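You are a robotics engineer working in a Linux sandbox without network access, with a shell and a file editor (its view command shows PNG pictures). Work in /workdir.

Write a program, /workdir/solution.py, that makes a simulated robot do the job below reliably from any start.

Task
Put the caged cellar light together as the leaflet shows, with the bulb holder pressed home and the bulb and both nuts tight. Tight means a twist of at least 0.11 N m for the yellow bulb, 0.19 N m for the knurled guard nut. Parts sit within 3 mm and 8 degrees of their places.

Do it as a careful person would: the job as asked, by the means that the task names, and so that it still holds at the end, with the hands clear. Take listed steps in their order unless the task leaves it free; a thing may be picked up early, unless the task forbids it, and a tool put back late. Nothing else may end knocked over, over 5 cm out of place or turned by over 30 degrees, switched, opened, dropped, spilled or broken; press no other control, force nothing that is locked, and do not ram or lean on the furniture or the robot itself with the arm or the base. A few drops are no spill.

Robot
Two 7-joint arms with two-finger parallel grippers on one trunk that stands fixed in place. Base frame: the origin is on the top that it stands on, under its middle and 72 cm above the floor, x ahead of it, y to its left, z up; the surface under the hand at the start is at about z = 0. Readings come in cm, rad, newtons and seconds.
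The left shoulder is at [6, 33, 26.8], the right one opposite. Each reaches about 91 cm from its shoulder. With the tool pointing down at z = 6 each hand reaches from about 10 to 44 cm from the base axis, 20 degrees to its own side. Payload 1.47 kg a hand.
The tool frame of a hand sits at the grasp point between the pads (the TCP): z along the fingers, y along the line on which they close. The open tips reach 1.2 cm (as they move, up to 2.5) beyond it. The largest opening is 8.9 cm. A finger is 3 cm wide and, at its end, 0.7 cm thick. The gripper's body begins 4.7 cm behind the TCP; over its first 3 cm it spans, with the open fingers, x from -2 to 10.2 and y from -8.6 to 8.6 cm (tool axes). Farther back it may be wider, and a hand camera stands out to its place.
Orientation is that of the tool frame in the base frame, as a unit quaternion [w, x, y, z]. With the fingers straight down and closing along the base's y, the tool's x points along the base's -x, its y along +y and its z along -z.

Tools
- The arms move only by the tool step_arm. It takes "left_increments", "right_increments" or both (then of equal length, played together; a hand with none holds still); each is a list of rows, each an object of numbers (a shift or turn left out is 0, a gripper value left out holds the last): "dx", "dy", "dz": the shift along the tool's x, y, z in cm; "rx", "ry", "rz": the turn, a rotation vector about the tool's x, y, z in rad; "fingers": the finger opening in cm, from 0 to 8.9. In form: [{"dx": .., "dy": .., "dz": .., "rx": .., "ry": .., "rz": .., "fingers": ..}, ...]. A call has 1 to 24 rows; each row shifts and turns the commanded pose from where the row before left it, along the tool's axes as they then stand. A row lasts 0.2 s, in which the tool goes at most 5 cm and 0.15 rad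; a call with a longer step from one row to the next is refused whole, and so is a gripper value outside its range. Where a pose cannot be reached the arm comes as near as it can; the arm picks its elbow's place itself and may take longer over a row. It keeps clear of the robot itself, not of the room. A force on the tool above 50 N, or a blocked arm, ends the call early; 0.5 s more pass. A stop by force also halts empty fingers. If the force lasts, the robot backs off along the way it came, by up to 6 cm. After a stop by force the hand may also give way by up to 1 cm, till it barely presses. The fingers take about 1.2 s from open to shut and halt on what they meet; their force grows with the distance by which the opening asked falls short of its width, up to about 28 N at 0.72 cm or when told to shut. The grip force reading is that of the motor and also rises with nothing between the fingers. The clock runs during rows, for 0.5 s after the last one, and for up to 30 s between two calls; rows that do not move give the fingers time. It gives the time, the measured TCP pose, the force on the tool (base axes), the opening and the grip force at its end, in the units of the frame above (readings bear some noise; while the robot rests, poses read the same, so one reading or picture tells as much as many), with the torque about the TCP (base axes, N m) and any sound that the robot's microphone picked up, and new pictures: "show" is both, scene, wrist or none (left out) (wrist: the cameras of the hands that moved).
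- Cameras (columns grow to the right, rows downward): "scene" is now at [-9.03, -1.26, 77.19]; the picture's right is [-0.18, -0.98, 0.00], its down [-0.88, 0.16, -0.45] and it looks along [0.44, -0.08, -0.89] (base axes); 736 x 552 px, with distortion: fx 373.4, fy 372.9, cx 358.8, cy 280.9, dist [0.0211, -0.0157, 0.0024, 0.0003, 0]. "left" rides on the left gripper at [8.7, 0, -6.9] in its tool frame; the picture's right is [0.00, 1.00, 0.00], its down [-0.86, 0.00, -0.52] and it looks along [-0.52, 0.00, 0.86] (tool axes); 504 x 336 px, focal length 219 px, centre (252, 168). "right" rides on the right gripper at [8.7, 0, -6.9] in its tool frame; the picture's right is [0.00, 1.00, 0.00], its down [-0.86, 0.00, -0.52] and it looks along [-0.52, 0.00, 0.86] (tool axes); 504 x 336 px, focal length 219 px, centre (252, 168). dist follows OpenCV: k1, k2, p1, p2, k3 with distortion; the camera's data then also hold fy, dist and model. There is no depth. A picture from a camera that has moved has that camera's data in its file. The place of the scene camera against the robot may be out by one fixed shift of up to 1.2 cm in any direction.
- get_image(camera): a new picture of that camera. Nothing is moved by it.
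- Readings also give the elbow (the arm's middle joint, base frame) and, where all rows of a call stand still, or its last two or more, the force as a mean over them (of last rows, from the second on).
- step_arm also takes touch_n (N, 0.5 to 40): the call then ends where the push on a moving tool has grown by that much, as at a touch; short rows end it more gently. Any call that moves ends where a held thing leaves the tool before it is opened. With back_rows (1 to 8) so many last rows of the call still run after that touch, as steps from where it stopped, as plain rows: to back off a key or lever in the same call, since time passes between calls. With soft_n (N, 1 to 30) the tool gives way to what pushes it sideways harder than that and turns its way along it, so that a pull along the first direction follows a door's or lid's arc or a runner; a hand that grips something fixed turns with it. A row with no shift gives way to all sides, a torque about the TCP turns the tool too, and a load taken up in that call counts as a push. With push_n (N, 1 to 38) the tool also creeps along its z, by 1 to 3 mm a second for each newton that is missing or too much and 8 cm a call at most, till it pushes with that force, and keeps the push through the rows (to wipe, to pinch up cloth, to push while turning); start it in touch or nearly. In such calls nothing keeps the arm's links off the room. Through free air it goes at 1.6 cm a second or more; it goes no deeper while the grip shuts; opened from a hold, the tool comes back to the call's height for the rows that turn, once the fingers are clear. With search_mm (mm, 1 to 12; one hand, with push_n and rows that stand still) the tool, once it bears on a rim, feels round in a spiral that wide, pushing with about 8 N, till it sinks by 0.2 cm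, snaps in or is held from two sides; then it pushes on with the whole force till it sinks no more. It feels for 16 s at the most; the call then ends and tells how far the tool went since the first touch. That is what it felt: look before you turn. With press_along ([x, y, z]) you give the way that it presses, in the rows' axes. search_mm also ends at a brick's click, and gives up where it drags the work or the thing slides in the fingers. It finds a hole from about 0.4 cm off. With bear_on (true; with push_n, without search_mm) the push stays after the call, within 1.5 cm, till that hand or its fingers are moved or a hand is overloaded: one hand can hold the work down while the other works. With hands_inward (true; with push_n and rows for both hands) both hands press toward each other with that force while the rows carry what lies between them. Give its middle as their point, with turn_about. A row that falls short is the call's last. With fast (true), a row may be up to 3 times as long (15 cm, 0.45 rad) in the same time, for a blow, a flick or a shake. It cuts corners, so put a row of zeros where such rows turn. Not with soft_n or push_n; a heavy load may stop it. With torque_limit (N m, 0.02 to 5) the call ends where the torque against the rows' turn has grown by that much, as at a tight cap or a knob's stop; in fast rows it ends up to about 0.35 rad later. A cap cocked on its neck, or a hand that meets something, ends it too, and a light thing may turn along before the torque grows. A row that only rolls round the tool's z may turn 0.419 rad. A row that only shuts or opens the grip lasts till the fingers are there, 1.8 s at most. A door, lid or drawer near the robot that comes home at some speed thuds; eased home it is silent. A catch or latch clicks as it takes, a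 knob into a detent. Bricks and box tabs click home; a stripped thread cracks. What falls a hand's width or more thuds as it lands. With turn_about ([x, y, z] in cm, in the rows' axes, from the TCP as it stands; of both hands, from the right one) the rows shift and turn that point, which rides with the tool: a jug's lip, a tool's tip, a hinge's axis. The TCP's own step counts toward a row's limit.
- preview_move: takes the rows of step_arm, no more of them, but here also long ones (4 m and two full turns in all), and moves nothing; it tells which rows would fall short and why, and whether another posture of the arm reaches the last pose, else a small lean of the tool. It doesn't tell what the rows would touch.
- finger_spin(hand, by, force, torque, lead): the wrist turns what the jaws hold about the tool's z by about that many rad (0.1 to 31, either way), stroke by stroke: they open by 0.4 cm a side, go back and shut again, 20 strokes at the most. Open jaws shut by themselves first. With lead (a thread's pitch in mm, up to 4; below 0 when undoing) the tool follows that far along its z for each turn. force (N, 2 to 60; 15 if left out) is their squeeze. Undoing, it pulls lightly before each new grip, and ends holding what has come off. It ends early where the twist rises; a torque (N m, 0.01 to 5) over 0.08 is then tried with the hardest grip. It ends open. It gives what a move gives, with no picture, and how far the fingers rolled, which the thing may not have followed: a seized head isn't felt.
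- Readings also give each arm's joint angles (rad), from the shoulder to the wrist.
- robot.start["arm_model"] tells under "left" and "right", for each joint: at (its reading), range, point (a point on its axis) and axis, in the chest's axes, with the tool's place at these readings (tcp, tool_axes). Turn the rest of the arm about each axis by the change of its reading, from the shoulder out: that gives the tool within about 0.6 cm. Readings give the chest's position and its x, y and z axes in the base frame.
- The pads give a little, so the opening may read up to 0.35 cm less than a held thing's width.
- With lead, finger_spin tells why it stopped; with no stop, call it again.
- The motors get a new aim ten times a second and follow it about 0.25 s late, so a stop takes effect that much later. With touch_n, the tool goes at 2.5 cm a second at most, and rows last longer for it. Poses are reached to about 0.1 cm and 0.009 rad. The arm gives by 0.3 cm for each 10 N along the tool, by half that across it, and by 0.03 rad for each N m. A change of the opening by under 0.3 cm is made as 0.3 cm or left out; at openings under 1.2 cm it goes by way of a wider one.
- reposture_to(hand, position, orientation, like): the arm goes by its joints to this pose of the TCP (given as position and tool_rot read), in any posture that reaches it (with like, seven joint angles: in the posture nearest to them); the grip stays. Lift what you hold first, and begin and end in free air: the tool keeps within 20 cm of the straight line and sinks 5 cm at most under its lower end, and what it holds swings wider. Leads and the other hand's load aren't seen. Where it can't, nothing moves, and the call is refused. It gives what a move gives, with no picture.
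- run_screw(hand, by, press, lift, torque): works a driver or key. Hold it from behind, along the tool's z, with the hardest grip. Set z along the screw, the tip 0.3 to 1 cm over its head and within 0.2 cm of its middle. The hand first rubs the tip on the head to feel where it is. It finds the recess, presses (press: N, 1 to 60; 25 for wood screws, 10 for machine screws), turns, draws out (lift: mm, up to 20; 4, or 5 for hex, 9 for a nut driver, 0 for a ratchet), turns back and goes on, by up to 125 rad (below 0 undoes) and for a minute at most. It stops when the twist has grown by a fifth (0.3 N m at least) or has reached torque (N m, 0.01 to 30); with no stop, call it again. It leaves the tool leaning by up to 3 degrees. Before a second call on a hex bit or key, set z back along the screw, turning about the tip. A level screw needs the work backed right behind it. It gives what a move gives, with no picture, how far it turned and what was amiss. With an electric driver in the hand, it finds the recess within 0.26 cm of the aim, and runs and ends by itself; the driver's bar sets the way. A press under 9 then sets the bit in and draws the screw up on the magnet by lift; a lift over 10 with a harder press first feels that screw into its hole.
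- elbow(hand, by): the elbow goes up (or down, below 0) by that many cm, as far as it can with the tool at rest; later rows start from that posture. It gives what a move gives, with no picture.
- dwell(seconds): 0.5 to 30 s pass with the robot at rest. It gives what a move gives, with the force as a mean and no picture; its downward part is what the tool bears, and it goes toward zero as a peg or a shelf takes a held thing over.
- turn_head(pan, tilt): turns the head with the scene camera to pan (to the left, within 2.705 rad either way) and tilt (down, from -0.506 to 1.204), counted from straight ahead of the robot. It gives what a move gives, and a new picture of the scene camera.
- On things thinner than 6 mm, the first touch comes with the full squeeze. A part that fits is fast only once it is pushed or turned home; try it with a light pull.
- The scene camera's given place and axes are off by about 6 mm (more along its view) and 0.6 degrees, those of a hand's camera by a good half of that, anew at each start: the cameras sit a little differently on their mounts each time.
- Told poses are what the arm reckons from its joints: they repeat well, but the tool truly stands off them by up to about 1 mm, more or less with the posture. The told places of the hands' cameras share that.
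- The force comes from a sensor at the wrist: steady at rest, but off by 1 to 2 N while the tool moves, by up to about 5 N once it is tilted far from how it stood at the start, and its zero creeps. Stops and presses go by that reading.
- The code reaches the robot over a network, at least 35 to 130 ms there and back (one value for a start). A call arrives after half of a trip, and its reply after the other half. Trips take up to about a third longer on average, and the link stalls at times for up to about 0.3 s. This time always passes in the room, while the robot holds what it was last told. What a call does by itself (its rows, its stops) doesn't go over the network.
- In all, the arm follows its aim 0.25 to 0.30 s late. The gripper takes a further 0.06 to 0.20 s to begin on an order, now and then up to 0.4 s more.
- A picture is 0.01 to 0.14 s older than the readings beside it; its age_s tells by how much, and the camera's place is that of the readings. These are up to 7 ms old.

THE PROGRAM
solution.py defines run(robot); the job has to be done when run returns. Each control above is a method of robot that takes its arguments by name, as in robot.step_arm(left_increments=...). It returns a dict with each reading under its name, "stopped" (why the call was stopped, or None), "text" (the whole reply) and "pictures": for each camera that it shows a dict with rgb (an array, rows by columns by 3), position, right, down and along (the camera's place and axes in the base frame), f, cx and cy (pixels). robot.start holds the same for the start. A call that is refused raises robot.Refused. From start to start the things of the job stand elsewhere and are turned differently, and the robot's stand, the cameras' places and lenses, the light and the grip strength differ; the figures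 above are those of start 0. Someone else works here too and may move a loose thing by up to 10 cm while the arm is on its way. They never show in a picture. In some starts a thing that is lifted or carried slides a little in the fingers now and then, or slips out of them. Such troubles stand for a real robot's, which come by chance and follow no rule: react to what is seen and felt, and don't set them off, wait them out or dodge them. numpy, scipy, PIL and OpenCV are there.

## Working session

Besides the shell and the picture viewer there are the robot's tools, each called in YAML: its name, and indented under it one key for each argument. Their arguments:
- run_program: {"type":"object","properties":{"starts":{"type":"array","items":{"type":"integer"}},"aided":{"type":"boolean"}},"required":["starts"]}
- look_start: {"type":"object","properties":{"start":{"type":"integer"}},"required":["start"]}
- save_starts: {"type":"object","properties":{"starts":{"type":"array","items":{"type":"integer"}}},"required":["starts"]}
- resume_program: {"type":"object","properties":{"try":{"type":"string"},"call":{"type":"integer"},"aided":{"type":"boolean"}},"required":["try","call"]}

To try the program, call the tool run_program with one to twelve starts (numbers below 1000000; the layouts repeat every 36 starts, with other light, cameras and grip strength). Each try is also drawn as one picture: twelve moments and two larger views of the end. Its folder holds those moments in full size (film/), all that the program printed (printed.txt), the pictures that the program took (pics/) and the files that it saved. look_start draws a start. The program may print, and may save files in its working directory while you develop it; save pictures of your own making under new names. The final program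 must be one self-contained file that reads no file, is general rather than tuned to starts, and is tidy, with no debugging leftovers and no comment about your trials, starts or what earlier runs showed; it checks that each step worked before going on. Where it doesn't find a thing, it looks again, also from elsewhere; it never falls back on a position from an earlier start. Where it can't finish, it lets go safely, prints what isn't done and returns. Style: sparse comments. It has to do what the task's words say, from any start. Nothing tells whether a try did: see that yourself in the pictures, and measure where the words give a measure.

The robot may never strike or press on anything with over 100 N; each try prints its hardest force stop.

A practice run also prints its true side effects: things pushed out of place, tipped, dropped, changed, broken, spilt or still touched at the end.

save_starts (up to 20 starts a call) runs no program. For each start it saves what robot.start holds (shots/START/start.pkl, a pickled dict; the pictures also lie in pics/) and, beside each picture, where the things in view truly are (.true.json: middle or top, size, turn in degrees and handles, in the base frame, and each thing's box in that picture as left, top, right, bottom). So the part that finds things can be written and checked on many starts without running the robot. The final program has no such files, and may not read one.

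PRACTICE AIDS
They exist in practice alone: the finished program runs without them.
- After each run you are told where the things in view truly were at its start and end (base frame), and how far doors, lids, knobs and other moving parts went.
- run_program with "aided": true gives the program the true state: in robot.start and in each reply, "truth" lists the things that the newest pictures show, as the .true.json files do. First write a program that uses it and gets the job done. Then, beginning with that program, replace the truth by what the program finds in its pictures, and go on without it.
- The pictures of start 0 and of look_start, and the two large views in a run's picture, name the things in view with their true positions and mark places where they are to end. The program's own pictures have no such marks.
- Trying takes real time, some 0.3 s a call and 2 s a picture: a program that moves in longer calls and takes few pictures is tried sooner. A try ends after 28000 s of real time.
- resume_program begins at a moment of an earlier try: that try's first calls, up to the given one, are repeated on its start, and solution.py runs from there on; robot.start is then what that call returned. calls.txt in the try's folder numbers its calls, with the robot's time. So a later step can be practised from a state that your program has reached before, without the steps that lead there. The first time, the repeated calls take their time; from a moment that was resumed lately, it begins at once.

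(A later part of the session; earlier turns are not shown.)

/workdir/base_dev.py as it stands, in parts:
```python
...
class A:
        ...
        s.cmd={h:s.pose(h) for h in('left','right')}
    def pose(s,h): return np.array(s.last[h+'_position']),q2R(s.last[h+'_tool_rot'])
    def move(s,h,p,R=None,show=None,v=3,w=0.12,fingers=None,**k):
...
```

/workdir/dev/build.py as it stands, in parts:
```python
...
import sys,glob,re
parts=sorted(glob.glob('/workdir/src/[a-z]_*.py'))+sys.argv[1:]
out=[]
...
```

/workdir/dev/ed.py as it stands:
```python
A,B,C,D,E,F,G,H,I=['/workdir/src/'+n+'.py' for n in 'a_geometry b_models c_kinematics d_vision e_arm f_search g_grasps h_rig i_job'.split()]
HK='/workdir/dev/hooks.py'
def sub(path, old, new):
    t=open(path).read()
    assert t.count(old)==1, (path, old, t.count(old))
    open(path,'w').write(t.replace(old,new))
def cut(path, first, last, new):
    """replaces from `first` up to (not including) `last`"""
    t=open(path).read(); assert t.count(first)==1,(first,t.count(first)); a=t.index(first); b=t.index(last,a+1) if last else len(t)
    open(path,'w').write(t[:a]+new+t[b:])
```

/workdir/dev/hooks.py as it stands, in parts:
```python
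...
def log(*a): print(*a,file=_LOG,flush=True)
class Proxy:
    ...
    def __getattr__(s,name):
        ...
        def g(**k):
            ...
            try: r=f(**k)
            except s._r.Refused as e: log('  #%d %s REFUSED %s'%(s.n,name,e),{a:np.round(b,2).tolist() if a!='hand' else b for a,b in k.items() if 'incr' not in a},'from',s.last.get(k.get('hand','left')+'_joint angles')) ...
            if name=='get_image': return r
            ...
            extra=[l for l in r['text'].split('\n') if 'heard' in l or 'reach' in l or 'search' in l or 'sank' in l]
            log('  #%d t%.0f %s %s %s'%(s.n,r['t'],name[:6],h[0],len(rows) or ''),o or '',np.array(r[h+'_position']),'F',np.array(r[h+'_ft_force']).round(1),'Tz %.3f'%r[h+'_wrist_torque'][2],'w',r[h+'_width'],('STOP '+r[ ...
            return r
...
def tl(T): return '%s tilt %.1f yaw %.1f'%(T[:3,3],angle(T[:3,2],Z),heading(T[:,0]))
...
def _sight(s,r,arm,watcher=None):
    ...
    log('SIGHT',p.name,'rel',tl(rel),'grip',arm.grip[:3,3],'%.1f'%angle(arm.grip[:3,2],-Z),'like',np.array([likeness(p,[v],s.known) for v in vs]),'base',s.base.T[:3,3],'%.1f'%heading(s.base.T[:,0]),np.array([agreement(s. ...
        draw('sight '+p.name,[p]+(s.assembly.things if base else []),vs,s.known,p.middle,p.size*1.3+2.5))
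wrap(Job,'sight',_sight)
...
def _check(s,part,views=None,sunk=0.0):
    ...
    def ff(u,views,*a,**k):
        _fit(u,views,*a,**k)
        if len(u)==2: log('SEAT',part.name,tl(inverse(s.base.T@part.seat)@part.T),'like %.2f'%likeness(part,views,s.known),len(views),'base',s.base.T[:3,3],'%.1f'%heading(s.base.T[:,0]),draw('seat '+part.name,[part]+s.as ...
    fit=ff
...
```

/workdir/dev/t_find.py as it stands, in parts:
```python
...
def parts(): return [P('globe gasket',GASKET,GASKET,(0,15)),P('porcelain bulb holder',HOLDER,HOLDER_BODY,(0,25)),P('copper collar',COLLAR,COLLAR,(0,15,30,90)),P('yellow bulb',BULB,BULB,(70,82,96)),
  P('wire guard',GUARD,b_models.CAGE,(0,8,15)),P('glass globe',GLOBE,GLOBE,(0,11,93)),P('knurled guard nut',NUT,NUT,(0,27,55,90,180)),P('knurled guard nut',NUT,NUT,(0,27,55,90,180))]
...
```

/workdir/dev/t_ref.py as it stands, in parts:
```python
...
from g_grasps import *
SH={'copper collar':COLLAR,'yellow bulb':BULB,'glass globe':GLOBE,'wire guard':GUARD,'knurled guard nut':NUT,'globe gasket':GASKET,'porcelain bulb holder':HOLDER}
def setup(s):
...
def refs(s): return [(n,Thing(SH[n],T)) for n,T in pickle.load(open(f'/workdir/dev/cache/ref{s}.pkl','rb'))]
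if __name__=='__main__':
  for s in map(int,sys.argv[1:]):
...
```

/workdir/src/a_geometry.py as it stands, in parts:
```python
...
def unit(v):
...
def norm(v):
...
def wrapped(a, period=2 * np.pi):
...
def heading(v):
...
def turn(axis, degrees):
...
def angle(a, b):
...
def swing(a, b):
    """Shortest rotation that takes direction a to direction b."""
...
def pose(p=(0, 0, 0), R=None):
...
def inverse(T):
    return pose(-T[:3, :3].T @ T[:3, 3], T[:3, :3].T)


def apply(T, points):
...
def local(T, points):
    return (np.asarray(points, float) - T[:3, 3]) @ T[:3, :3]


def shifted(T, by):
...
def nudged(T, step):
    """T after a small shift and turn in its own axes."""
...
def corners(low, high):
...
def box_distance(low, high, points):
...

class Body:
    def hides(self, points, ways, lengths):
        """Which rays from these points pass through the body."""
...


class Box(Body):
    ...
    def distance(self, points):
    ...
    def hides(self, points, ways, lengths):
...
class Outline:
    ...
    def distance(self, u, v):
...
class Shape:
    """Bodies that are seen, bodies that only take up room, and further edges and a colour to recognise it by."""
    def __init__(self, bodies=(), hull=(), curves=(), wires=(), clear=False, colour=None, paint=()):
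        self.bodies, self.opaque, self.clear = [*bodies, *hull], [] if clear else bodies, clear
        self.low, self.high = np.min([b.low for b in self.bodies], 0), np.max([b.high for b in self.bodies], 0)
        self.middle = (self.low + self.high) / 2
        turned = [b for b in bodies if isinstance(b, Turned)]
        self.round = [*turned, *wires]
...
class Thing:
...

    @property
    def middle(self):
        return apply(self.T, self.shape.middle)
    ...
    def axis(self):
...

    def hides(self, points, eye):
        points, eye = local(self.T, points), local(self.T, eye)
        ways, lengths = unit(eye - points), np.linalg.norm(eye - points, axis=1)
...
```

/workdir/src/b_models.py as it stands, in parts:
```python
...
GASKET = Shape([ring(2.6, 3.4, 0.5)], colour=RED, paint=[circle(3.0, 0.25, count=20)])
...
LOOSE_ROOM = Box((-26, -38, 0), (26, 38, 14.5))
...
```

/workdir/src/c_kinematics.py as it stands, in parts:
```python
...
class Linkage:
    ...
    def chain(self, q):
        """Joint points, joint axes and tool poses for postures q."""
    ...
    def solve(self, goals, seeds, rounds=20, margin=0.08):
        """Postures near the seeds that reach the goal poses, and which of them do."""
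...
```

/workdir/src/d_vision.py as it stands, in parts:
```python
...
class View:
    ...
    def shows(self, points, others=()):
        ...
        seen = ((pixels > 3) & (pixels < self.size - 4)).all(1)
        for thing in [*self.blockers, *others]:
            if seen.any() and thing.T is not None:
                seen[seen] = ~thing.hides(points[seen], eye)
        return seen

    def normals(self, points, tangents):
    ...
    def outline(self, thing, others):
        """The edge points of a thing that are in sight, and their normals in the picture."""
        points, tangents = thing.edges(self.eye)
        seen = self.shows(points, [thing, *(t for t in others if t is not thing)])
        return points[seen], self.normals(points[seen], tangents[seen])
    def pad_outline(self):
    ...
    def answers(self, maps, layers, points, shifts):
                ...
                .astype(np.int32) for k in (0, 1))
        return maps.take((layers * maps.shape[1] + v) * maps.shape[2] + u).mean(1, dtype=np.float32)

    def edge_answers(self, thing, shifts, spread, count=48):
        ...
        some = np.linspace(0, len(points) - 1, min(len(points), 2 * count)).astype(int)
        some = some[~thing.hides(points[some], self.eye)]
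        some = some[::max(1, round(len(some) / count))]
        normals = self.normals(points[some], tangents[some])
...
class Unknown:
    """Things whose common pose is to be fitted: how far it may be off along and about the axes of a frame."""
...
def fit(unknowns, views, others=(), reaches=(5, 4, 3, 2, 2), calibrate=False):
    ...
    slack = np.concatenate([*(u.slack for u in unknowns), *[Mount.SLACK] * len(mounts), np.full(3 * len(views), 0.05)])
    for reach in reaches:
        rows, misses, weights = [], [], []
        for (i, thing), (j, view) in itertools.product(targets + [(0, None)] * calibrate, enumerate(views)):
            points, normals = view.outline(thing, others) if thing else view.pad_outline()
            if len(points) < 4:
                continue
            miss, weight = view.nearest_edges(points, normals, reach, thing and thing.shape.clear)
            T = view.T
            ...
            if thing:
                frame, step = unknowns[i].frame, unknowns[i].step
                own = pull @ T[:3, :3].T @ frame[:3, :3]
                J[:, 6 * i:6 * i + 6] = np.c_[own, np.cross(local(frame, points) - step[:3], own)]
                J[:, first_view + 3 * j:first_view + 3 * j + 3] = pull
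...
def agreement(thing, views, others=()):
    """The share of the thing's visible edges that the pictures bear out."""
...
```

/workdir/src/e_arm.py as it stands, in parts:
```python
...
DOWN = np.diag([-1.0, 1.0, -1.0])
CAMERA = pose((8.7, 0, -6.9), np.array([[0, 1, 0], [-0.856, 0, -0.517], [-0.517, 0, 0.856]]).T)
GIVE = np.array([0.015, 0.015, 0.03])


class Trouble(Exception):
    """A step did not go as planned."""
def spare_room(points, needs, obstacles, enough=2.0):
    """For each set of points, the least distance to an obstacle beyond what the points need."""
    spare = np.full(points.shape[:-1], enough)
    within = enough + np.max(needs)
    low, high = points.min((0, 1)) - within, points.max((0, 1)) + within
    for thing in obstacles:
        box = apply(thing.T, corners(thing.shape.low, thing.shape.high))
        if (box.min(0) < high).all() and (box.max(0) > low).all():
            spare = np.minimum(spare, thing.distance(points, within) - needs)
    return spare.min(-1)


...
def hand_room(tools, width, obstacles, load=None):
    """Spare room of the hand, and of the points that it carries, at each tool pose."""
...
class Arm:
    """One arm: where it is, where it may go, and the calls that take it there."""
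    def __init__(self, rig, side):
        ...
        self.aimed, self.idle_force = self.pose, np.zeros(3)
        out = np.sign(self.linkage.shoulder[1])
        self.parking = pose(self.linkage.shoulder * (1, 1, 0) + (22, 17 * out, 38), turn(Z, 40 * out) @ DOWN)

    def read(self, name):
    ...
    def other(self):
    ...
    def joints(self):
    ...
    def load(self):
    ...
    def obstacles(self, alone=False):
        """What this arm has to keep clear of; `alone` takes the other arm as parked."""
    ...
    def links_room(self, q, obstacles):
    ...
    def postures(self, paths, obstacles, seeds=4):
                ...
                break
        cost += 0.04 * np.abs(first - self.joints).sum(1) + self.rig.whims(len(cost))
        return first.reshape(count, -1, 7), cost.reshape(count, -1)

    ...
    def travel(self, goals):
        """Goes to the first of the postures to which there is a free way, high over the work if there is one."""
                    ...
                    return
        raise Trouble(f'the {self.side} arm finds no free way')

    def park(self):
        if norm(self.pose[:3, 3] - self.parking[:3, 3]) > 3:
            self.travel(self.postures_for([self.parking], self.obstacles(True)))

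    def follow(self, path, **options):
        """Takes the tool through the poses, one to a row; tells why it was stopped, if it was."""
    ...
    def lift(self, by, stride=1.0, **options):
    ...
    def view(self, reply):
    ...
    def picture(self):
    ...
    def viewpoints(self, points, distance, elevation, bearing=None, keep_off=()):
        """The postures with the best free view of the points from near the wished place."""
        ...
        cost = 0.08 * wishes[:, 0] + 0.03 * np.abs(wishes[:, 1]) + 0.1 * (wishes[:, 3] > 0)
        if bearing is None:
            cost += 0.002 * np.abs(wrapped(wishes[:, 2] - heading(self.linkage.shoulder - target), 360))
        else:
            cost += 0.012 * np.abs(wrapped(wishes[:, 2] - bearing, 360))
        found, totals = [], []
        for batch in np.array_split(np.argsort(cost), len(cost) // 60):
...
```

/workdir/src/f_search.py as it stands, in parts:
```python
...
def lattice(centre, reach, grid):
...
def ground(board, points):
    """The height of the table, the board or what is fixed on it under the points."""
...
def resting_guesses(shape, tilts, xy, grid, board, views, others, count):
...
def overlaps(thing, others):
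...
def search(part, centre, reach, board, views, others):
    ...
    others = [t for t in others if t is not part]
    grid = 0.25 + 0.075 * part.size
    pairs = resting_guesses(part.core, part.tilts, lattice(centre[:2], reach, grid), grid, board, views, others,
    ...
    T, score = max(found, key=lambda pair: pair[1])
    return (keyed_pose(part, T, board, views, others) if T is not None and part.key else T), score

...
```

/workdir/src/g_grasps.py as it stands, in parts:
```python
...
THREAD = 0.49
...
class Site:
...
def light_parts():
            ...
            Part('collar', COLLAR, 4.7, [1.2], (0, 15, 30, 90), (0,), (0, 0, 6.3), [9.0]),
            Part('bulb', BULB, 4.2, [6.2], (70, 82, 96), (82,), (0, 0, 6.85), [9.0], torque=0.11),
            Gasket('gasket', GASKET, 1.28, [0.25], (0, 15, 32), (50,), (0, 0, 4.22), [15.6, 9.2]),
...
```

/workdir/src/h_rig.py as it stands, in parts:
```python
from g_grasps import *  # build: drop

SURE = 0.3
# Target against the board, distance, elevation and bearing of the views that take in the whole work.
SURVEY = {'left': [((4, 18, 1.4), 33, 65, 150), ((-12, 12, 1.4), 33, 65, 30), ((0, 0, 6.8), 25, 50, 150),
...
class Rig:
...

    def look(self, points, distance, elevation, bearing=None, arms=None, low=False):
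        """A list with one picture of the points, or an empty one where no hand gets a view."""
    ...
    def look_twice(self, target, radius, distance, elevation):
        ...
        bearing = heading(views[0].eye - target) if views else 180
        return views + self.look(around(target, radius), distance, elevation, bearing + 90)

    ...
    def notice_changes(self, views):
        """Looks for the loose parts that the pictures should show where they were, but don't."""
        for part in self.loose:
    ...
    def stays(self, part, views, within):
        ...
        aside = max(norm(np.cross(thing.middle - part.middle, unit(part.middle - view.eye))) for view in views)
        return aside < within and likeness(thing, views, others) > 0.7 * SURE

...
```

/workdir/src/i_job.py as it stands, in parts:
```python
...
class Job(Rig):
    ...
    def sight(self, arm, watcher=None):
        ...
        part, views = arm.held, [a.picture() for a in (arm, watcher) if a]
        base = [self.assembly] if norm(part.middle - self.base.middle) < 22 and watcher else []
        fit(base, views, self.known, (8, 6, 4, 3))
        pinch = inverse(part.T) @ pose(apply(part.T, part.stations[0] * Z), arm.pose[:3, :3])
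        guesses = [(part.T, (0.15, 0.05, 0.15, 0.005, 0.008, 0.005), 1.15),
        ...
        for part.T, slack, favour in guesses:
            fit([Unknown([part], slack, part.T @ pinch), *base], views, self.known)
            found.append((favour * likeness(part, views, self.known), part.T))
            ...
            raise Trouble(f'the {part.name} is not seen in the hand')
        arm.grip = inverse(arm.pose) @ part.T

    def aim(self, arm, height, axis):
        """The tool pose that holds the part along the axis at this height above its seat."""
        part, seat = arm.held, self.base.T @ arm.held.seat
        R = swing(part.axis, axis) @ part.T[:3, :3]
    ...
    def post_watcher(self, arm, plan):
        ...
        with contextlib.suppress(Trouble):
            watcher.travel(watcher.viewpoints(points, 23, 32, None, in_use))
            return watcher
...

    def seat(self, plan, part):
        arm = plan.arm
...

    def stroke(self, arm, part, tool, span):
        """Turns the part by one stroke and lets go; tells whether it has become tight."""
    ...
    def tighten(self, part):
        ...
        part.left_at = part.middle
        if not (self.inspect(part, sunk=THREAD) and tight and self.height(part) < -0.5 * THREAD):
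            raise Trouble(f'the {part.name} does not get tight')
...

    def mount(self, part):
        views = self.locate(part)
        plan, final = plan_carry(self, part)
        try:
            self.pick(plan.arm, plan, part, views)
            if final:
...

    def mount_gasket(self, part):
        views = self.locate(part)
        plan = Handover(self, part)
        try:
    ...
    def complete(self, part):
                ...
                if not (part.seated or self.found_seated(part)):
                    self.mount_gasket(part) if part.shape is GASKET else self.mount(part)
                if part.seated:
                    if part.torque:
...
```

```bash
cd /workdir && cat > /tmp/e.py <<'EOF'
import sys; sys.path.insert(0,'/workdir/dev')
from ed import *
sub(A,"    return pose(-T[:3, :3].T @ T[:3, 3], T[:3, :3].T)","    return np.linalg.inv(T)")
sub(A,"self.bodies, self.opaque, self.clear = [*bodies, *hull], [] if clear else bodies, clear","self.bodies, self.opaque, self.clear = [*bodies, *hull], bodies, clear")
sub(D,"seen = self.shows(points, [thing, *(t for t in others if t is not thing)])","seen = self.shows(points, [thing] * (not thing.shape.clear) + [t for t in others if t is not thing])")
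sub(D,'''        some = some[~thing.hides(points[some], self.eye)]
''','''        some = some[thing.shape.clear | ~thing.hides(points[some], self.eye)]
''')
sub(D,"return maps.take((layers * maps.shape[1] + v) * maps.shape[2] + u).mean(1, dtype=np.float32)","return maps.take((layers * maps.shape[1] + v) * maps.shape[2] + u).sum(1, np.float32) / max(len(points), 1)")
sub(E,'''        out = np.sign(self.linkage.shoulder[1])
        self.parking = pose(self.linkage.shoulder * (1, 1, 0) + (22, 17 * out, 38), turn(Z, 40 * out) @ DOWN)
''','')
sub(E,'''GIVE = np.array([0.015, 0.015, 0.03])
''','''GIVE = np.array([0.015, 0.015, 0.03])
PARKED = np.array([-0.7, -0.3, 0, 1.9, 0, 1.6])
''')
cut(E,"    def park(self):","    def follow(",'''    def park(self):
        if np.abs(self.joints[:6] - PARKED).max() > 0.1:
            self.travel([np.r_[PARKED, roll] for roll in (self.joints[6].clip(-2.6, 2.6), 0)])

''')
sub(E,'''        cost += 0.04 * np.abs(first - self.joints).sum(1) + self.rig.whims(len(cost))
''','''        across = np.maximum(-paths[:, 0, 1, 3] * np.sign(self.linkage.shoulder[1]), 0)
        cost += 0.04 * np.abs(first - self.joints).sum(1) + 0.025 * across + self.rig.whims(len(cost))
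''')
cut(H,"    @property\n    def assembly","    def look(",'''    def track_base(self, views):
        """Follows the base, which has some play between its pegs, and what is on it."""
        things, found = [self.base, *(part for part in self.parts if part.seated)], []
        starts = [thing.T for thing in things]
        for reaches in (3, 2, 2), (8, 6, 4, 2):
            for thing, T in zip(things, starts):
                thing.T = T
            fit([Unknown(things, (0.3, 0.3, 0.005, 0.001, 0.001, 0.04), self.base.T)], views, self.known, reaches)
            found.append((agreement(self.base, views, self.known), [thing.T for thing in things]))
        for thing, T in zip(things, max(found, key=lambda pair: pair[0])[1]):
            thing.T = T

''')
sub(H,"likeness(thing, views, others) > 0.7 * SURE","likeness(thing, views, others) > 0.55 * SURE")
sub(I,'''        base = [self.assembly] if norm(part.middle - self.base.middle) < 22 and watcher else []
        fit(base, views, self.known, (8, 6, 4, 3))
''','')
sub(I,"fit([Unknown([part], slack, part.T @ pinch), *base], views, self.known)","fit([Unknown([part], slack, part.T @ pinch)], views, self.known)")
sub(I,'''        arm.grip = inverse(arm.pose) @ part.T

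''','''        arm.grip = inverse(arm.pose) @ part.T
        if watcher:
            self.track_base(views)

''')
cut(I,"    def seat(self","    def stroke(",'''    def lower(self, arm, watcher, plan):
        part = arm.held
        self.sight(arm, watcher)
        for gate in part.gates:
            self.line_up(arm, watcher, gate - part.seat[2, 3], plan.axis)
        for _ in range(3):
            if self.insert(arm, plan.gap):
                return
            arm.lift(max(part.gates[-1] - part.seat[2, 3] - self.height(part), 0.6), 0.4)
            self.sight(arm, watcher)
            self.line_up(arm, watcher, self.height(part), plan.axis)
        raise Trouble(f'the {part.name} does not go to its seat')

    def seat(self, plan, part):
        arm, watcher = plan.arm, self.post_watcher(plan.arm, plan)
        try:
            self.lower(arm, watcher, plan)
        except Trouble:
            arm.lift(plan.place[0][2, 3] - arm.pose[2, 3], 0.6)
            raise
        else:
            self.release(arm, plan.away, 1.3 if plan.gap else part.opening)
            if plan.gap:
                arm.lift(10)
            self.inspect(part, [a.picture() for a in (arm, watcher) if a])
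        finally:
            arm.other.park()
        if not part.seated:
            raise Trouble(f'the {part.name} is not on its seat')

    def accept(self, part):
        """Notes the part as seated if it lies so. One with a thread may stand loosely in it or be screwed in."""
        threaded = bool(part.torque)
        seat = shifted(self.base.T @ part.seat, np.clip(self.height(part), -THREAD * threaded, 0) * Z)
        off = part.middle - apply(seat, part.shape.middle)
        if (norm(off[:2]) < 0.6 and abs(off[2]) < 0.3 + 0.15 * threaded and angle(part.axis, Z) < 9 + 6 * threaded
                and not (part.key and abs(wrapped(heading(part.T[:, 0]) - heading(seat[:, 0]), 180)) > 8)):
            part.T, part.seated = seat, True
        return part.seated

    def inspect(self, part, views=None, sunk=0.0):
        """Finds out whether the part is on its seat; `sunk` is how far it is thought to be screwed in."""
        part.seated, part.T = False, shifted(self.base.T @ part.seat, -sunk * Z)
        views = views or self.look_twice(part.middle, part.size, 17 + 1.5 * part.size, 35)
        self.track_base(views)
        part.T = shifted(self.base.T @ part.seat, -sunk * Z)
        fit([Unknown([part], (0.5, 0.5, 0.5, 0.1, 0.1, 0.05))], views, self.known)
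        if likeness(part, views, self.known) < 0.6 * SURE:
            part.T = None
        return part.T is not None and self.accept(part)

''')
sub(I,"self.height(part) < -0.5 * THREAD","self.height(part) < -0.3 * THREAD")
sub(I,'''    def mount(self, part):
        views = self.locate(part)
''','''    def mount(self, part, views):
''')
sub(I,'''    def mount_gasket(self, part):
        views = self.locate(part)
''','''    def mount_gasket(self, part, views):
''')
sub(I,'''                    self.mount_gasket(part) if part.shape is GASKET else self.mount(part)
''','''                    views = self.locate(part)
                    if not self.accept(part):
                        (self.mount_gasket if part.shape is GASKET else self.mount)(part, views)
''')
# hooks
t=open(HK).read()
t=t.replace("[p]+(s.assembly.things if base else [])","[p]+([s.base] if base else [])").replace("[part]+s.assembly.things","[part,s.base]").replace("if len(u)==2: log('SEAT'","if u[0].things==[part]: log('SEAT'")
t=t.replace("tl(inverse(s.base.T@part.seat)@part.T),'like %.2f'%likeness(part,views,s.known),len(views)","tl(pose(local(s.base.T@part.seat,part.middle)-part.shape.middle,part.T[:3,:3])),'like %.2f'%likeness(part,views,s.known),len(views)")
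open(HK,'w').write(t)
EOF
python /tmp/e.py
cat > dev/dry.py <<'EOF'
"""dry.py [-v] [-p] starts...: the job with a kinematic robot and perfect sight."""
import sys,glob,pickle,time,traceback,copy,collections
import numpy as np
src='\n\n\n'.join(''.join(l for l in open(p) if '# build: drop' not in l).strip('\n') for p in sorted(glob.glob('/workdir/src/[a-z]_*.py')))
import os; fn='/tmp/sol%d.py'%os.getpid(); open(fn,'w').write(src); exec(compile(src,fn,'exec'))
np.set_printoptions(precision=2,suppress=True,linewidth=200)
V='-v' in sys.argv
NAMES=dict(zip(['porcelain bulb holder','copper collar','yellow bulb','globe gasket','glass globe','wire guard'],range(6)))
class Fake:
    class Refused(Exception): pass
    def __init__(s,n):
        s.start={k:v for k,v in pickle.load(open(f'/workdir/shots/{n}/start.pkl','rb')).items() if k!='pictures'}
        s.st=dict(s.start,stopped=None,text='snap'); s.t=0; s.n=0; s.pics=0; s.expect=0; s.notes=[]
    def put(s,arm,q):
        T=arm.linkage.chain(q)[2][0]; h=arm.side
        s.st=dict(s.st,**{h+'_position':T[:3,3],h+'_tool_rot':np.roll(Rotation.from_matrix(T[:3,:3]).as_quat(),1),h+'_joint angles':np.array(q)}); return s.st
    def reposture_to(s,hand,position,orientation,like):
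        arm=s.job.arms[hand=='right']; s.t+=0.6+np.abs(like-arm.joints).max(); s.n+=1
        q=np.linspace(arm.joints,like,12); r=arm.links_room(q,arm.obstacles()).min()
        if r<0: s.notes.append('swing room %.1f'%r)
        return s.put(arm,like)
    def step_arm(s,left_increments=None,right_increments=None,**o):
        arm=s.job.arms[left_increments is None]; T=arm.aimed; q=arm.joints; s.n+=1; s.t+=0.6; qs=[]
        for row in left_increments or right_increments:
            s.t+=0.25
            if 'fingers' in row: s.t+=0.6; s.st=dict(s.st,**{arm.side+'_width':row['fingers'] or s.expect}); continue
            T=nudged(T,np.array([row[k] for k in('dx','dy','dz','rx','ry','rz')]))
            qq,ok=arm.linkage.solve(T,q,margin=0.02); q=qq[0]; qs.append(q)
            if not ok[0]: s.notes.append('SHORT '+arm.side); break
        if qs:
            ob=arm.obstacles(); r=arm.links_room(np.array(qs),ob).min()
            if r<-0.3: s.notes.append('links %.1f'%r)
            r=hand_room(arm.linkage.chain(np.array(qs))[2],arm.width,[t for t in ob if t is not s.part]).min()
            if r<-0.25: s.notes.append('hand %.1f'%r)
        return s.put(arm,q)
class Shot:
    def __init__(s,arm): s.T=arm.pose@CAMERA; s.eye=s.T[:3,3]; arm.rig.robot.pics+=1
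fit=settle=lambda *a,**k:None
likeness=agreement=lambda *a:0.5
slide_guesses=lambda *a:[]
search=lambda part,*a:(part.T,0.5)
Arm.picture=lambda s:Shot(s)
Rig.stays=lambda *a:True
Rig.notice_changes=Rig.track_base=lambda *a:None
def before(cls,name,pre):
    f=getattr(cls,name)
    def g(self,*a,**k): pre(self,*a,**k); return f(self,*a,**k)
    setattr(cls,name,g)
before(Job,'pick',lambda s,arm,plan,part,v:setattr(s.robot,'expect',part.width))
before(Job,'pass_on',lambda s,g,r,p,w:setattr(s.robot,'expect',w))
_stroke=Job.stroke
def stroke(s,arm,part,tool,span): s.robot.expect=part.width; _stroke(s,arm,part,tool,span); s.robot.notes.append('%s%d'%(arm.side[0],span)); return True
Job.stroke=stroke
_route=Arm.route
def route(s,goal,high):
    t=time.process_time(); r=_route(s,goal,high); t=time.process_time()-t
    if r is None and (t>.5 or not high): s.rig.robot.notes.append('noroute%s%d(%.0fs)'%(s.side[0],high,t))
    if r and not high: s.rig.robot.notes.append('low')
    return r
Arm.route=route
_pc=plan_carry
def plan_carry(rig,part):
    p,final=_pc(rig,part); rig.robot.notes.append('%s%d/%d c%.1f%s%s'%(p.arm.side[0],angle(-p.pick[1][:3,2],Z),angle(-p.place[1][:3,2],Z),p.cost,' g%.1f'%p.gap if p.gap else '','' if final else '->')); return p,final
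_pw=Job.post_watcher
def pw(s,arm,plan):
    w=_pw(s,arm,plan)
    if not w: s.robot.notes.append('NOWATCH')
    else:
        d=(w.pose@CAMERA)[:3,3]-(s.base.T@arm.held.seat)[:3,3]; e=(arm.pose@CAMERA)[:3,3]-(s.base.T@arm.held.seat)[:3,3]
        s.robot.notes.append('w%d,%d,%d'%(norm(d),90-angle(d,Z),abs(wrapped(heading(d)-heading(e),360))))
    return w
Job.post_watcher=pw
_ti=Trouble.__init__
def ti(s,m): _ti(s,m); R.notes.append('!'+m.replace('the ','').replace(' arm finds no free way',' noway'))
Trouble.__init__=ti
def setup(n):
    global R
    R=Fake(n); job=R.job=Job(R); R.part=None
    cal=pickle.load(open(f'/workdir/dev/cache/cal{n}.pkl','rb')); job.board.T=job.room.T=cal[0]; job.base.T=cal[1]
    job.leaflet.T=pickle.load(open(f'/workdir/dev/cache/leaf{n}.pkl','rb'))[0]; k=6
    for name,T in pickle.load(open(f'/workdir/dev/cache/ref{n}.pkl','rb')):
        if name in NAMES: job.parts[NAMES[name]].T=T
        else: job.parts[k].T=T; k+=1
    job.parts[0].T=pose(job.parts[0].T[:3,3]); job.canopy=Thing(Shape(hull=[LOOSE_ROOM]),job.board.T)
    for p in job.parts:
        up=Z*np.sign(p.axis[2])
        if angle(p.axis,up)<4: p.T=pose(p.T[:3,3],swing(p.axis,up)@p.T[:3,:3])
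        skin=apply(p.T,p.core.skin); gap=(skin[:,2]-ground(job.board,skin)).min()
        if abs(gap)<0.4: p.T=shifted(p.T,-gap*Z)
    return job
def dry(n,only=None):
    t0=time.process_time(); job=setup(n); out=[]
    if only is None: job.survey(); out+=R.notes
    for k,p in enumerate(job.parts):
        if only is not None and k not in only: 
            if k<max(only): p.T,p.seated=shifted(job.base.T@p.seat,-THREAD*bool(p.torque)*Z),True
            continue
        R.notes=[]; R.part=p; t1=time.process_time()
        try: job.complete(p)
        except Trouble as e: R.notes.append('FAILED'); p.T,p.seated=job.base.T@p.seat,True
        except Exception: print(traceback.format_exc()); break
        out.append('%s[%s %.0fs]'%(p.name.replace('bulb h','h')[:2],' '.join(k+('*%d'%c if c>1 else '') for k,c in collections.Counter(R.notes).items()),time.process_time()-t1))
    print(n,' '.join(out),'t%.0f n%d p%d cpu%.0f'%(R.t,R.n,R.pics,time.process_time()-t0),flush=True)
if __name__=='__main__':
    jobs=[(int(a.split(':')[0]),[int(c) for c in a.split(':')[1]] if ':' in a else None) for a in sys.argv[1:] if a[0]!='-']
    if '-p' in sys.argv:
        import cProfile,pstats; cProfile.run('[dry(*j) for j in jobs]','/tmp/prof'); st=pstats.Stats('/tmp/prof'); st.strip_dirs().sort_stats('cumtime').print_stats(42)
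    else: [dry(*j) for j in jobs]
EOF
export OMP_NUM_THREADS=1 OPENBLAS_NUM_THREADS=1; (python dev/dry.py 2 > /tmp/d2.txt 2>&1 &) ; python dev/dry.py -p 1 | cut -c1-400 | grep -v "^$"; cat /tmp/d2.txt
```

```text
1 ho[r0/0 c0.7 w28,35,85 8s] co[l10/15 c4.0 low*2 w29,48,125 9s] bu[r31/53 c4.1 w24,37,119 r120 11s] ga[w28,46,147 2s] gl[r10/0 c0.3 w28,45,160 5s] gu[l0/0 c1.4 w26,34,90 1s] le[r14/15 c3.4 low*2 w32,34,20 r90 14s] ri[l15/14 c4.1 low*2 w32,34,20 l90 11s] t504 n313 p111 cpu62
Sat Dec 26 14:10:21 2026    /tmp/prof
         11529259 function calls (11527364 primitive calls) in 62.761 seconds
   Ordered by: cumulative time
   List reduced from 447 to 42 due to restriction <42>
   ncalls  tottime  percall  cumtime  percall filename:lineno(function)
        1    0.000    0.000   62.761   62.761 {built-in method builtins.exec}
        1    0.000    0.000   62.761   62.761 <string>:1(<module>)
        1    0.000    0.000   62.761   62.761 dry.py:91(dry)
        8    0.000    0.000   61.075    7.634 sol6871.py:1939(complete)
     6683    1.207    0.000   36.079    0.005 sol6871.py:815(spare_room)
     1708    0.060    0.000   33.030    0.019 sol6871.py:831(hand_room)
       46    0.257    0.006   30.079    0.654 sol6871.py:1107(viewpoints)
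        7    0.000    0.000   30.001    4.286 sol6871.py:1907(mount)
    26119    2.235    0.000   29.896    0.001 sol6871.py:302(distance)
       38    0.002    0.000   26.443    0.696 sol6871.py:1549(look)
      151    0.024    0.000   23.613    0.156 sol6871.py:1340(table)
        8    0.000    0.000   22.666    2.833 sol6871.py:1637(locate)
        7    0.000    0.000   20.719    2.960 dry.py:62(plan_carry)
        7    0.000    0.000   20.718    2.960 sol6871.py:1446(plan_carry)
        7    0.004    0.001   20.625    2.946 sol6871.py:1368(__init__)
    63340   16.255    0.000   19.405    0.000 sol6871.py:131(box_distance)
      111    0.028    0.000   18.917    0.170 sol6871.py:1330(room)
      564    0.065    0.000   14.117    0.025 sol6871.py:925(postures)
     1718    2.772    0.002   10.928    0.006 sol6871.py:537(solve)
    18501    0.099    0.000   10.642    0.001 sol6871.py:264(distance)
   102738    1.481    0.000    8.564    0.000 sol6871.py:311(hides)
    37221    0.061    0.000    8.141    0.000 sol6871.py:156(distance)
        8    0.000    0.000    7.378    0.922 sol6871.py:1825(seat)
        3    0.002    0.001    6.704    2.235 sol6871.py:1885(tighten)
   289116    6.539    0.000    6.623    0.000 sol6871.py:85(local)
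        8    0.000    0.000    6.150    0.769 dry.py:65(pw)
        8    0.001    0.000    6.148    0.769 sol6871.py:1759(post_watcher)
   806955    5.472    0.000    5.472    0.000 {method 'reduce' of 'numpy.ufunc' objects}
       85    0.003    0.000    5.085    0.060 sol6871.py:1048(travel)
      101    0.001    0.000    4.573    0.045 dry.py:55(route)
      101    0.004    0.000    4.570    0.045 sol6871.py:979(route)
      179    0.001    0.000    4.560    0.025 sol6871.py:949(efforts)
    18821    3.485    0.000    4.181    0.000 sol6871.py:494(chain)
     1429    0.117    0.000    3.607    0.003 sol6871.py:917(links_room)
      379    0.020    0.000    3.474    0.009 sol6871.py:956(passable)
        3    0.034    0.011    3.388    1.129 sol6871.py:1473(plan_strokes)
   167240    0.122    0.000    3.384    0.000 einsumfunc.py:1057(einsum)
   167240    3.262    0.000    3.262    0.000 {built-in method numpy._core._multiarray_umath.c_einsum}
27072/26682    0.049    0.000    3.169    0.000 {built-in method builtins.all}
       11    0.000    0.000    2.711    0.246 sol6871.py:1852(inspect)
        3    0.000    0.000    2.709    0.903 sol6871.py:1558(look_twice)
       20    0.000    0.000    2.666    0.133 sol6871.py:1675(reach)
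2 ho[r0/0 c0.5 w24,36,155 9s] co[l14/0 c2.0 w29,48,145 6s] bu[r24/61 c4.3 w33,24,65 r120 7s] ga[w28,46,115 2s] gl[r0/0 c0.6 w28,45,99 10s] gu[l9/0 c1.4 w26,34,105 2s] le[l15/15 c3.6 low*2 w27,46,179 r90 13s] ri[l15/14 c4.7 low*2 w32,34,20 l90 9s] t535 n329 p111 cpu60
```

```bash
cd /workdir && sed -n 117,136p src/a_geometry.py; cat > dev/replay.py <<'EOF'
"""Explores a start from the recorded survey pictures."""
import sys,pickle,glob,time; sys.path.insert(0,'/workdir/src')
from i_job import *
np.set_printoptions(precision=2,suppress=True,linewidth=200)
class R:
    class Refused(Exception): pass
def explored(s):
    r=R(); r.start=pickle.load(open(f'/workdir/shots/{s}/start.pkl','rb')); job=Job(r)
    log=pickle.load(open(sorted(glob.glob(f'/workdir/runs/01[2-5]_start{s}/log.pkl'))[-1],'rb'))
    def survey():
        views=[]
        for side,pic,state,tr in log: job.state=state; views.append(job.arms[side=='right'].view({'pictures':{side:pic}}))
        return views[:4]+views[-4:] if len(views)>8 else views
    job.survey=survey; job.look=lambda *a,**k:[]
    job.explore(); return job
def check(s):
    t=time.process_time(); job=explored(s); refs=pickle.load(open(f'/workdir/dev/cache/ref{s}.pkl','rb')); out=[]
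    for p in job.parts:
        c=[apply(T,p.shape.middle) for n,T in refs if p.name.split()[-1] in n.split()[-1]]
        out.append('%s %s'%(p.name[:4],'NONE' if p.T is None else '%.1f'%min(norm(p.middle-x) for x in c) if c else '?'))
    print(s,' '.join(out),'leaf',job.leaflet.T is not None,'cpu %.0f'%(time.process_time()-t),flush=True)
if __name__=='__main__':
    starts=[int(a) for a in sys.argv[1:] if a[0]!='-']
    if '-p' in sys.argv:
        import cProfile,pstats; cProfile.run('[check(s) for s in starts]','/tmp/prof'); pstats.Stats('/tmp/prof').strip_dirs().sort_stats('cumtime').print_stats(32)
    else: [check(s) for s in starts]
EOF
export OMP_NUM_THREADS=1 OPENBLAS_NUM_THREADS=1; python dev/replay.py -p 1 | cut -c1-150 | grep -v "^$"
```

```text
    return tuple(np.concatenate(c) for c in zip(*curves))


def corners(low, high):
    return np.array(list(itertools.product(*zip(low, high))), float)


def chord(low, high, starts, ways):
    """From how far to how far each ray runs inside a box."""
    ways = np.where(np.abs(ways) < 1e-9, 1e-9, ways)
    a, b = (low - starts) / ways, (high - starts) / ways
    return functools.reduce(np.maximum, np.minimum(a, b).T), functools.reduce(np.minimum, np.maximum(a, b).T)


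def box_distance(low, high, points):
    q = np.maximum(low - points, points - high)
    out = np.maximum(q, 0)
    inside = np.maximum(np.maximum(q[..., 0], q[..., 1]), q[..., 2])
    return np.sqrt(np.einsum('...i,...i', out, out)) + np.minimum(inside, 0)

1 bulb 0.0 coll 0.0 bulb 0.0 gask 0.0 glob 0.0 guar 0.1 left 0.0 righ 0.0 leaf True cpu 45
Sat Dec 26 14:11:30 2026    /tmp/prof
         10728606 function calls (10728566 primitive calls) in 45.378 seconds
   Ordered by: cumulative time
   List reduced from 462 to 32 due to restriction <32>
   ncalls  tottime  percall  cumtime  percall filename:lineno(function)
        1    0.000    0.000   45.379   45.379 {built-in method builtins.exec}
        1    0.000    0.000   45.379   45.379 <string>:1(<module>)
        1    0.000    0.000   45.379   45.379 replay.py:16(check)
        1    0.004    0.004   45.378   45.378 replay.py:7(explored)
        1    0.002    0.002   44.989   44.989 h_rig.py:90(explore)
        1    0.000    0.000   40.797   40.797 h_rig.py:116(find_parts)
        8    0.002    0.000   40.797    5.100 f_search.py:85(search)
        8    0.806    0.101   30.481    3.810 f_search.py:49(resting_guesses)
      277    0.709    0.003   24.951    0.090 d_vision.py:223(sweep)
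    13228    0.621    0.000   19.862    0.002 d_vision.py:126(edge_answers)
    59732    2.309    0.000   14.447    0.000 a_geometry.py:311(hides)
     4490    0.685    0.000   10.577    0.002 d_vision.py:47(shows)
     4092    0.071    0.000    9.350    0.002 d_vision.py:58(outline)
       68    0.379    0.006    8.940    0.131 d_vision.py:156(fit)
    25516    1.726    0.000    6.854    0.000 d_vision.py:117(answers)
    17320    0.123    0.000    6.003    0.000 a_geometry.py:298(edges)
    17320    0.075    0.000    5.532    0.000 a_geometry.py:267(edges)
    36990    0.043    0.000    5.231    0.000 a_geometry.py:268(<genexpr>)
    16660    1.124    0.000    4.761    0.000 a_geometry.py:222(limbs)
    18031    1.434    0.000    4.632    0.000 a_geometry.py:139(hides)
    13228    2.010    0.000    4.020    0.000 d_vision.py:90(edge_map)
   120409    2.567    0.000    3.853    0.000 a_geometry.py:124(chord)
     6096    0.055    0.000    3.672    0.001 d_vision.py:135(colour_answers)
      157    0.011    0.000    2.970    0.019 d_vision.py:198(agreement)
   264324    2.968    0.000    2.968    0.000 {method 'reduce' of 'numpy.ufunc' objects}
    76548    1.412    0.000    2.853    0.000 d_vision.py:122(<genexpr>)
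   258991    2.719    0.000    2.808    0.000 a_geometry.py:85(local)
    28278    0.717    0.000    2.330    0.000 numeric.py:1556(cross)
    42646    0.510    0.000    2.256    0.000 a_geometry.py:159(hides)
   156877    0.223    0.000    2.237    0.000 fromnumeric.py:51(_wrapfunc)
   123724    0.281    0.000    2.233    0.000 fromnumeric.py:2241(clip)
     6096    0.139    0.000    2.135    0.000 a_geometry.py:270(halo)
```

```bash
cd /workdir && cat > /tmp/e.py <<'EOF'
import sys; sys.path.insert(0,'/workdir/dev')
from ed import *
cut(A,"def box_distance(","class Body:",'''def box_distance(low, high, points):
    x, y, z = (np.abs(points[..., k] - (low[k] + high[k]) / 2) - (high[k] - low[k]) / 2 for k in range(3))
    inside = np.minimum(np.maximum(np.maximum(x, y), z), 0)
    return np.sqrt(np.maximum(x, 0) ** 2 + np.maximum(y, 0) ** 2 + np.maximum(z, 0) ** 2) + inside


''')
sub(A,'''    return (np.asarray(points, float) - T[:3, 3]) @ T[:3, :3]''','''    points = np.asarray(points, float)
    return (T[:3, :3].T @ points.reshape(-1, 3).T - (T[:3, 3] @ T[:3, :3])[:, None]).T.reshape(points.shape)''')
sub(A,'''        self.middle = (self.low + self.high) / 2
''','''        self.middle, self.radius = (self.low + self.high) / 2, norm(self.high - self.low) / 2
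        self.corners = corners(self.low, self.high)
''')
sub(E,'''    spare = np.full(points.shape[:-1], enough)
    within = enough + np.max(needs)
    low, high = points.min((0, 1)) - within, points.max((0, 1)) + within
    for thing in obstacles:
        box = apply(thing.T, corners(thing.shape.low, thing.shape.high))
        if (box.min(0) < high).all() and (box.max(0) > low).all():
            spare = np.minimum(spare, thing.distance(points, within) - needs)
    return spare.min(-1)
''','''    spare, within = np.full(len(points), enough), enough + np.max(needs)
    columns = np.ascontiguousarray(points.transpose(0, 2, 1))
    low, high = columns.min(2) - within, columns.max(2) + within
    for thing in obstacles:
        box = apply(thing.T, thing.shape.corners)
        near = ((box.min(0) < high) & (box.max(0) > low)).all(1)
        if near.any():
            spare[near] = np.minimum(spare[near], (thing.distance(points[near], within) - needs).min(1))
    return spare
''')
sub(D,'''        for thing in [*self.blockers, *others]:
            if seen.any() and thing.T is not None:
                seen[seen] = ~thing.hides(points[seen], eye)
        return seen
''','''        if seen.any():
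            ways = unit(points[seen] - eye)
            way = unit(ways.sum(0))
            spread = math.acos(min((ways @ way).min(), 1))
            for thing in [*self.blockers, *others]:
                if thing.T is not None and thing.meets_cone(eye, way, spread):
                    seen[seen] = ~thing.hides(points[seen], eye)
        return seen
''')
sub(A,'''    def hides(self, points, eye):
''','''    def meets_cone(self, tip, way, spread):
        gap = self.middle - tip
        far = math.sqrt(gap @ gap)
        return far <= self.shape.radius or gap @ way > far * math.cos(min(spread + math.asin(self.shape.radius / far), 3.1))

    def hides(self, points, eye):
''')
sub(D,'''    for reach in reaches:
        rows, misses, weights = [], [], []
''','''    outlines = {}
    for step, reach in enumerate(reaches):
        rows, misses, weights = [], [], []
''')
sub(D,'''            points, normals = view.outline(thing, others) if thing else view.pad_outline()
            if len(points) < 4:
                continue
''','''            place = thing.T if thing else view.tool
            if step % 2 == 0:
                points, normals = view.outline(thing, others) if thing else view.pad_outline()
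                outlines[thing, view] = local(place, points), normals
            points, normals = apply(place, outlines[thing, view][0]), outlines[thing, view][1]
            if len(points) < 4:
                continue
''')
sub(D,"frame, step = unknowns[i].frame, unknowns[i].step","frame, shift = unknowns[i].frame, unknowns[i].step[:3]")
sub(D,"np.cross(local(frame, points) - step[:3], own)","np.cross(local(frame, points) - shift, own)")
cut(F,"    grid = 0.25 + 0.075 * part.size","    return (keyed_pose",'''    grid, wide = 0.25 + 0.075 * part.size, np.max(reach) > 3
    xy, best, score = lattice(centre[:2], reach, grid), None, 0.0
    for tilts in (part.tilts[:1], part.tilts[1:]) if wide else [part.tilts]:
        pairs = resting_guesses(part.core, tilts, xy, grid, board, views, others, 3 if wide else 1)
        for T in itertools.chain(*pairs, [] if part.T is None else [part.T]):
            thing = Thing(part.core, T)
            fit([Unknown([thing], (1, 1, 0.5, 0.3, 0.3, 0.3))], views, others)
            found = 0 if overlaps(thing, others) else likeness(thing, views, others)
            if found > score:
                best, score = thing.T, found
        if score > 1.35 * SURE:
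            break
''')
sub(F,"(keyed_pose(part, T, board, views, others) if T is not None and part.key else T), score","(keyed_pose(part, best, board, views, others) if score and part.key else best), score")
sub(F,'''# build: drop

''','''# build: drop

SURE = 0.3

''')
sub(H,"SURE = 0.3\n","")
sub(G,"(70, 82, 96)","(82, 70, 96)")
sub(E,'''        if bearing is None:
            cost += 0.002 * np.abs(wrapped(wishes[:, 2] - heading(self.linkage.shoulder - target), 360))
        else:
            cost += 0.012 * np.abs(wrapped(wishes[:, 2] - bearing, 360))
''','''        if bearing is None:
            cost += 0.002 * np.abs(wrapped(wishes[:, 2] - heading(self.linkage.shoulder - target), 360))
        else:
            cost += 0.012 * np.abs(wrapped(wishes[:, 2:3] - bearing, 360)).min(1)
''')
sub(H,"distance, elevation, bearing + 90)","distance, elevation, bearing + ACROSS)")
sub(H,"# Target against","ACROSS = np.array([90, -90])\n# Target against")
sub(I,"watcher.viewpoints(points, 23, 32, None, in_use)","watcher.viewpoints(points, 23, 32, heading((arm.pose @ CAMERA)[:3, 3] - seat) + ACROSS, in_use)")
EOF
python /tmp/e.py; export OMP_NUM_THREADS=1 OPENBLAS_NUM_THREADS=1; (python dev/replay.py 1 0 11 > /tmp/r.txt 2>&1 &); python dev/dry.py -p 1 | cut -c1-400 | grep -v "^$" | head -32; sleep 25; cat /tmp/r.txt
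```

```text
1 ho[r0/0 c0.7 w28,35,85 6s] co[l10/15 c4.0 low*2 w29,48,125 5s] bu[r31/53 c4.1 w24,37,119 r120 7s] ga[w28,46,107 1s] gl[r10/0 c0.3 w30,34,99 4s] gu[l0/0 c1.4 w26,34,50 2s] le[r14/15 c3.4 low*2 w32,34,20 r90 10s] ri[l15/14 c4.1 low*2 w32,34,19 l90 8s] t499 n315 p111 cpu45
Sat Dec 26 14:12:54 2026    /tmp/prof
         12084177 function calls (12082238 primitive calls) in 45.834 seconds
   Ordered by: cumulative time
   List reduced from 449 to 42 due to restriction <42>
   ncalls  tottime  percall  cumtime  percall filename:lineno(function)
        1    0.000    0.000   45.834   45.834 {built-in method builtins.exec}
        1    0.000    0.000   45.834   45.834 <string>:1(<module>)
        1    0.000    0.000   45.834   45.834 dry.py:91(dry)
        8    0.000    0.000   44.338    5.542 sol6915.py:1960(complete)
       46    0.280    0.006   24.737    0.538 sol6915.py:1123(viewpoints)
       38    0.002    0.000   21.524    0.566 sol6915.py:1570(look)
        7    0.000    0.000   20.037    2.862 sol6915.py:1928(mount)
        8    0.000    0.000   18.146    2.268 sol6915.py:1658(locate)
     6797    1.566    0.000   18.076    0.003 sol6915.py:830(spare_room)
     1741    0.048    0.000   15.827    0.009 sol6915.py:847(hand_room)
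    24997    1.716    0.000   14.592    0.001 sol6915.py:303(distance)
      151    0.021    0.000   14.044    0.093 sol6915.py:1361(table)
      570    0.061    0.000   13.966    0.025 sol6915.py:941(postures)
        7    0.000    0.000   12.446    1.778 dry.py:62(plan_carry)
        7    0.000    0.000   12.445    1.778 sol6915.py:1467(plan_carry)
        7    0.004    0.001   12.370    1.767 sol6915.py:1389(__init__)
     1728    2.867    0.002   11.070    0.006 sol6915.py:543(solve)
   103805    1.454    0.000    9.834    0.000 sol6915.py:317(hides)
      111    0.027    0.000    9.414    0.085 sol6915.py:1351(room)
    19040    0.088    0.000    7.293    0.000 sol6915.py:265(distance)
    63590    4.660    0.000    6.917    0.000 sol6915.py:132(box_distance)
        8    0.000    0.000    6.191    0.774 sol6915.py:1846(seat)
   290856    5.102    0.000    5.572    0.000 sol6915.py:85(local)
        3    0.002    0.001    5.047    1.682 sol6915.py:1906(tighten)
        8    0.000    0.000    5.043    0.630 dry.py:65(pw)
        8    0.001    0.000    5.041    0.630 sol6915.py:1780(post_watcher)
1 bulb 0.0 coll 0.0 bulb 0.0 gask 0.0 glob 0.0 guar 0.1 left 0.0 righ 0.0 leaf True cpu 19
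0 bulb 0.0 coll 0.0 bulb 0.0 gask 0.0 glob 0.6 guar 0.1 left 0.0 righ 0.4 leaf True cpu 17
11 bulb 0.0 coll 0.0 bulb 0.0 gask 0.0 glob 0.3 guar 0.1 left 0.0 righ 8.6 leaf True cpu 21
```

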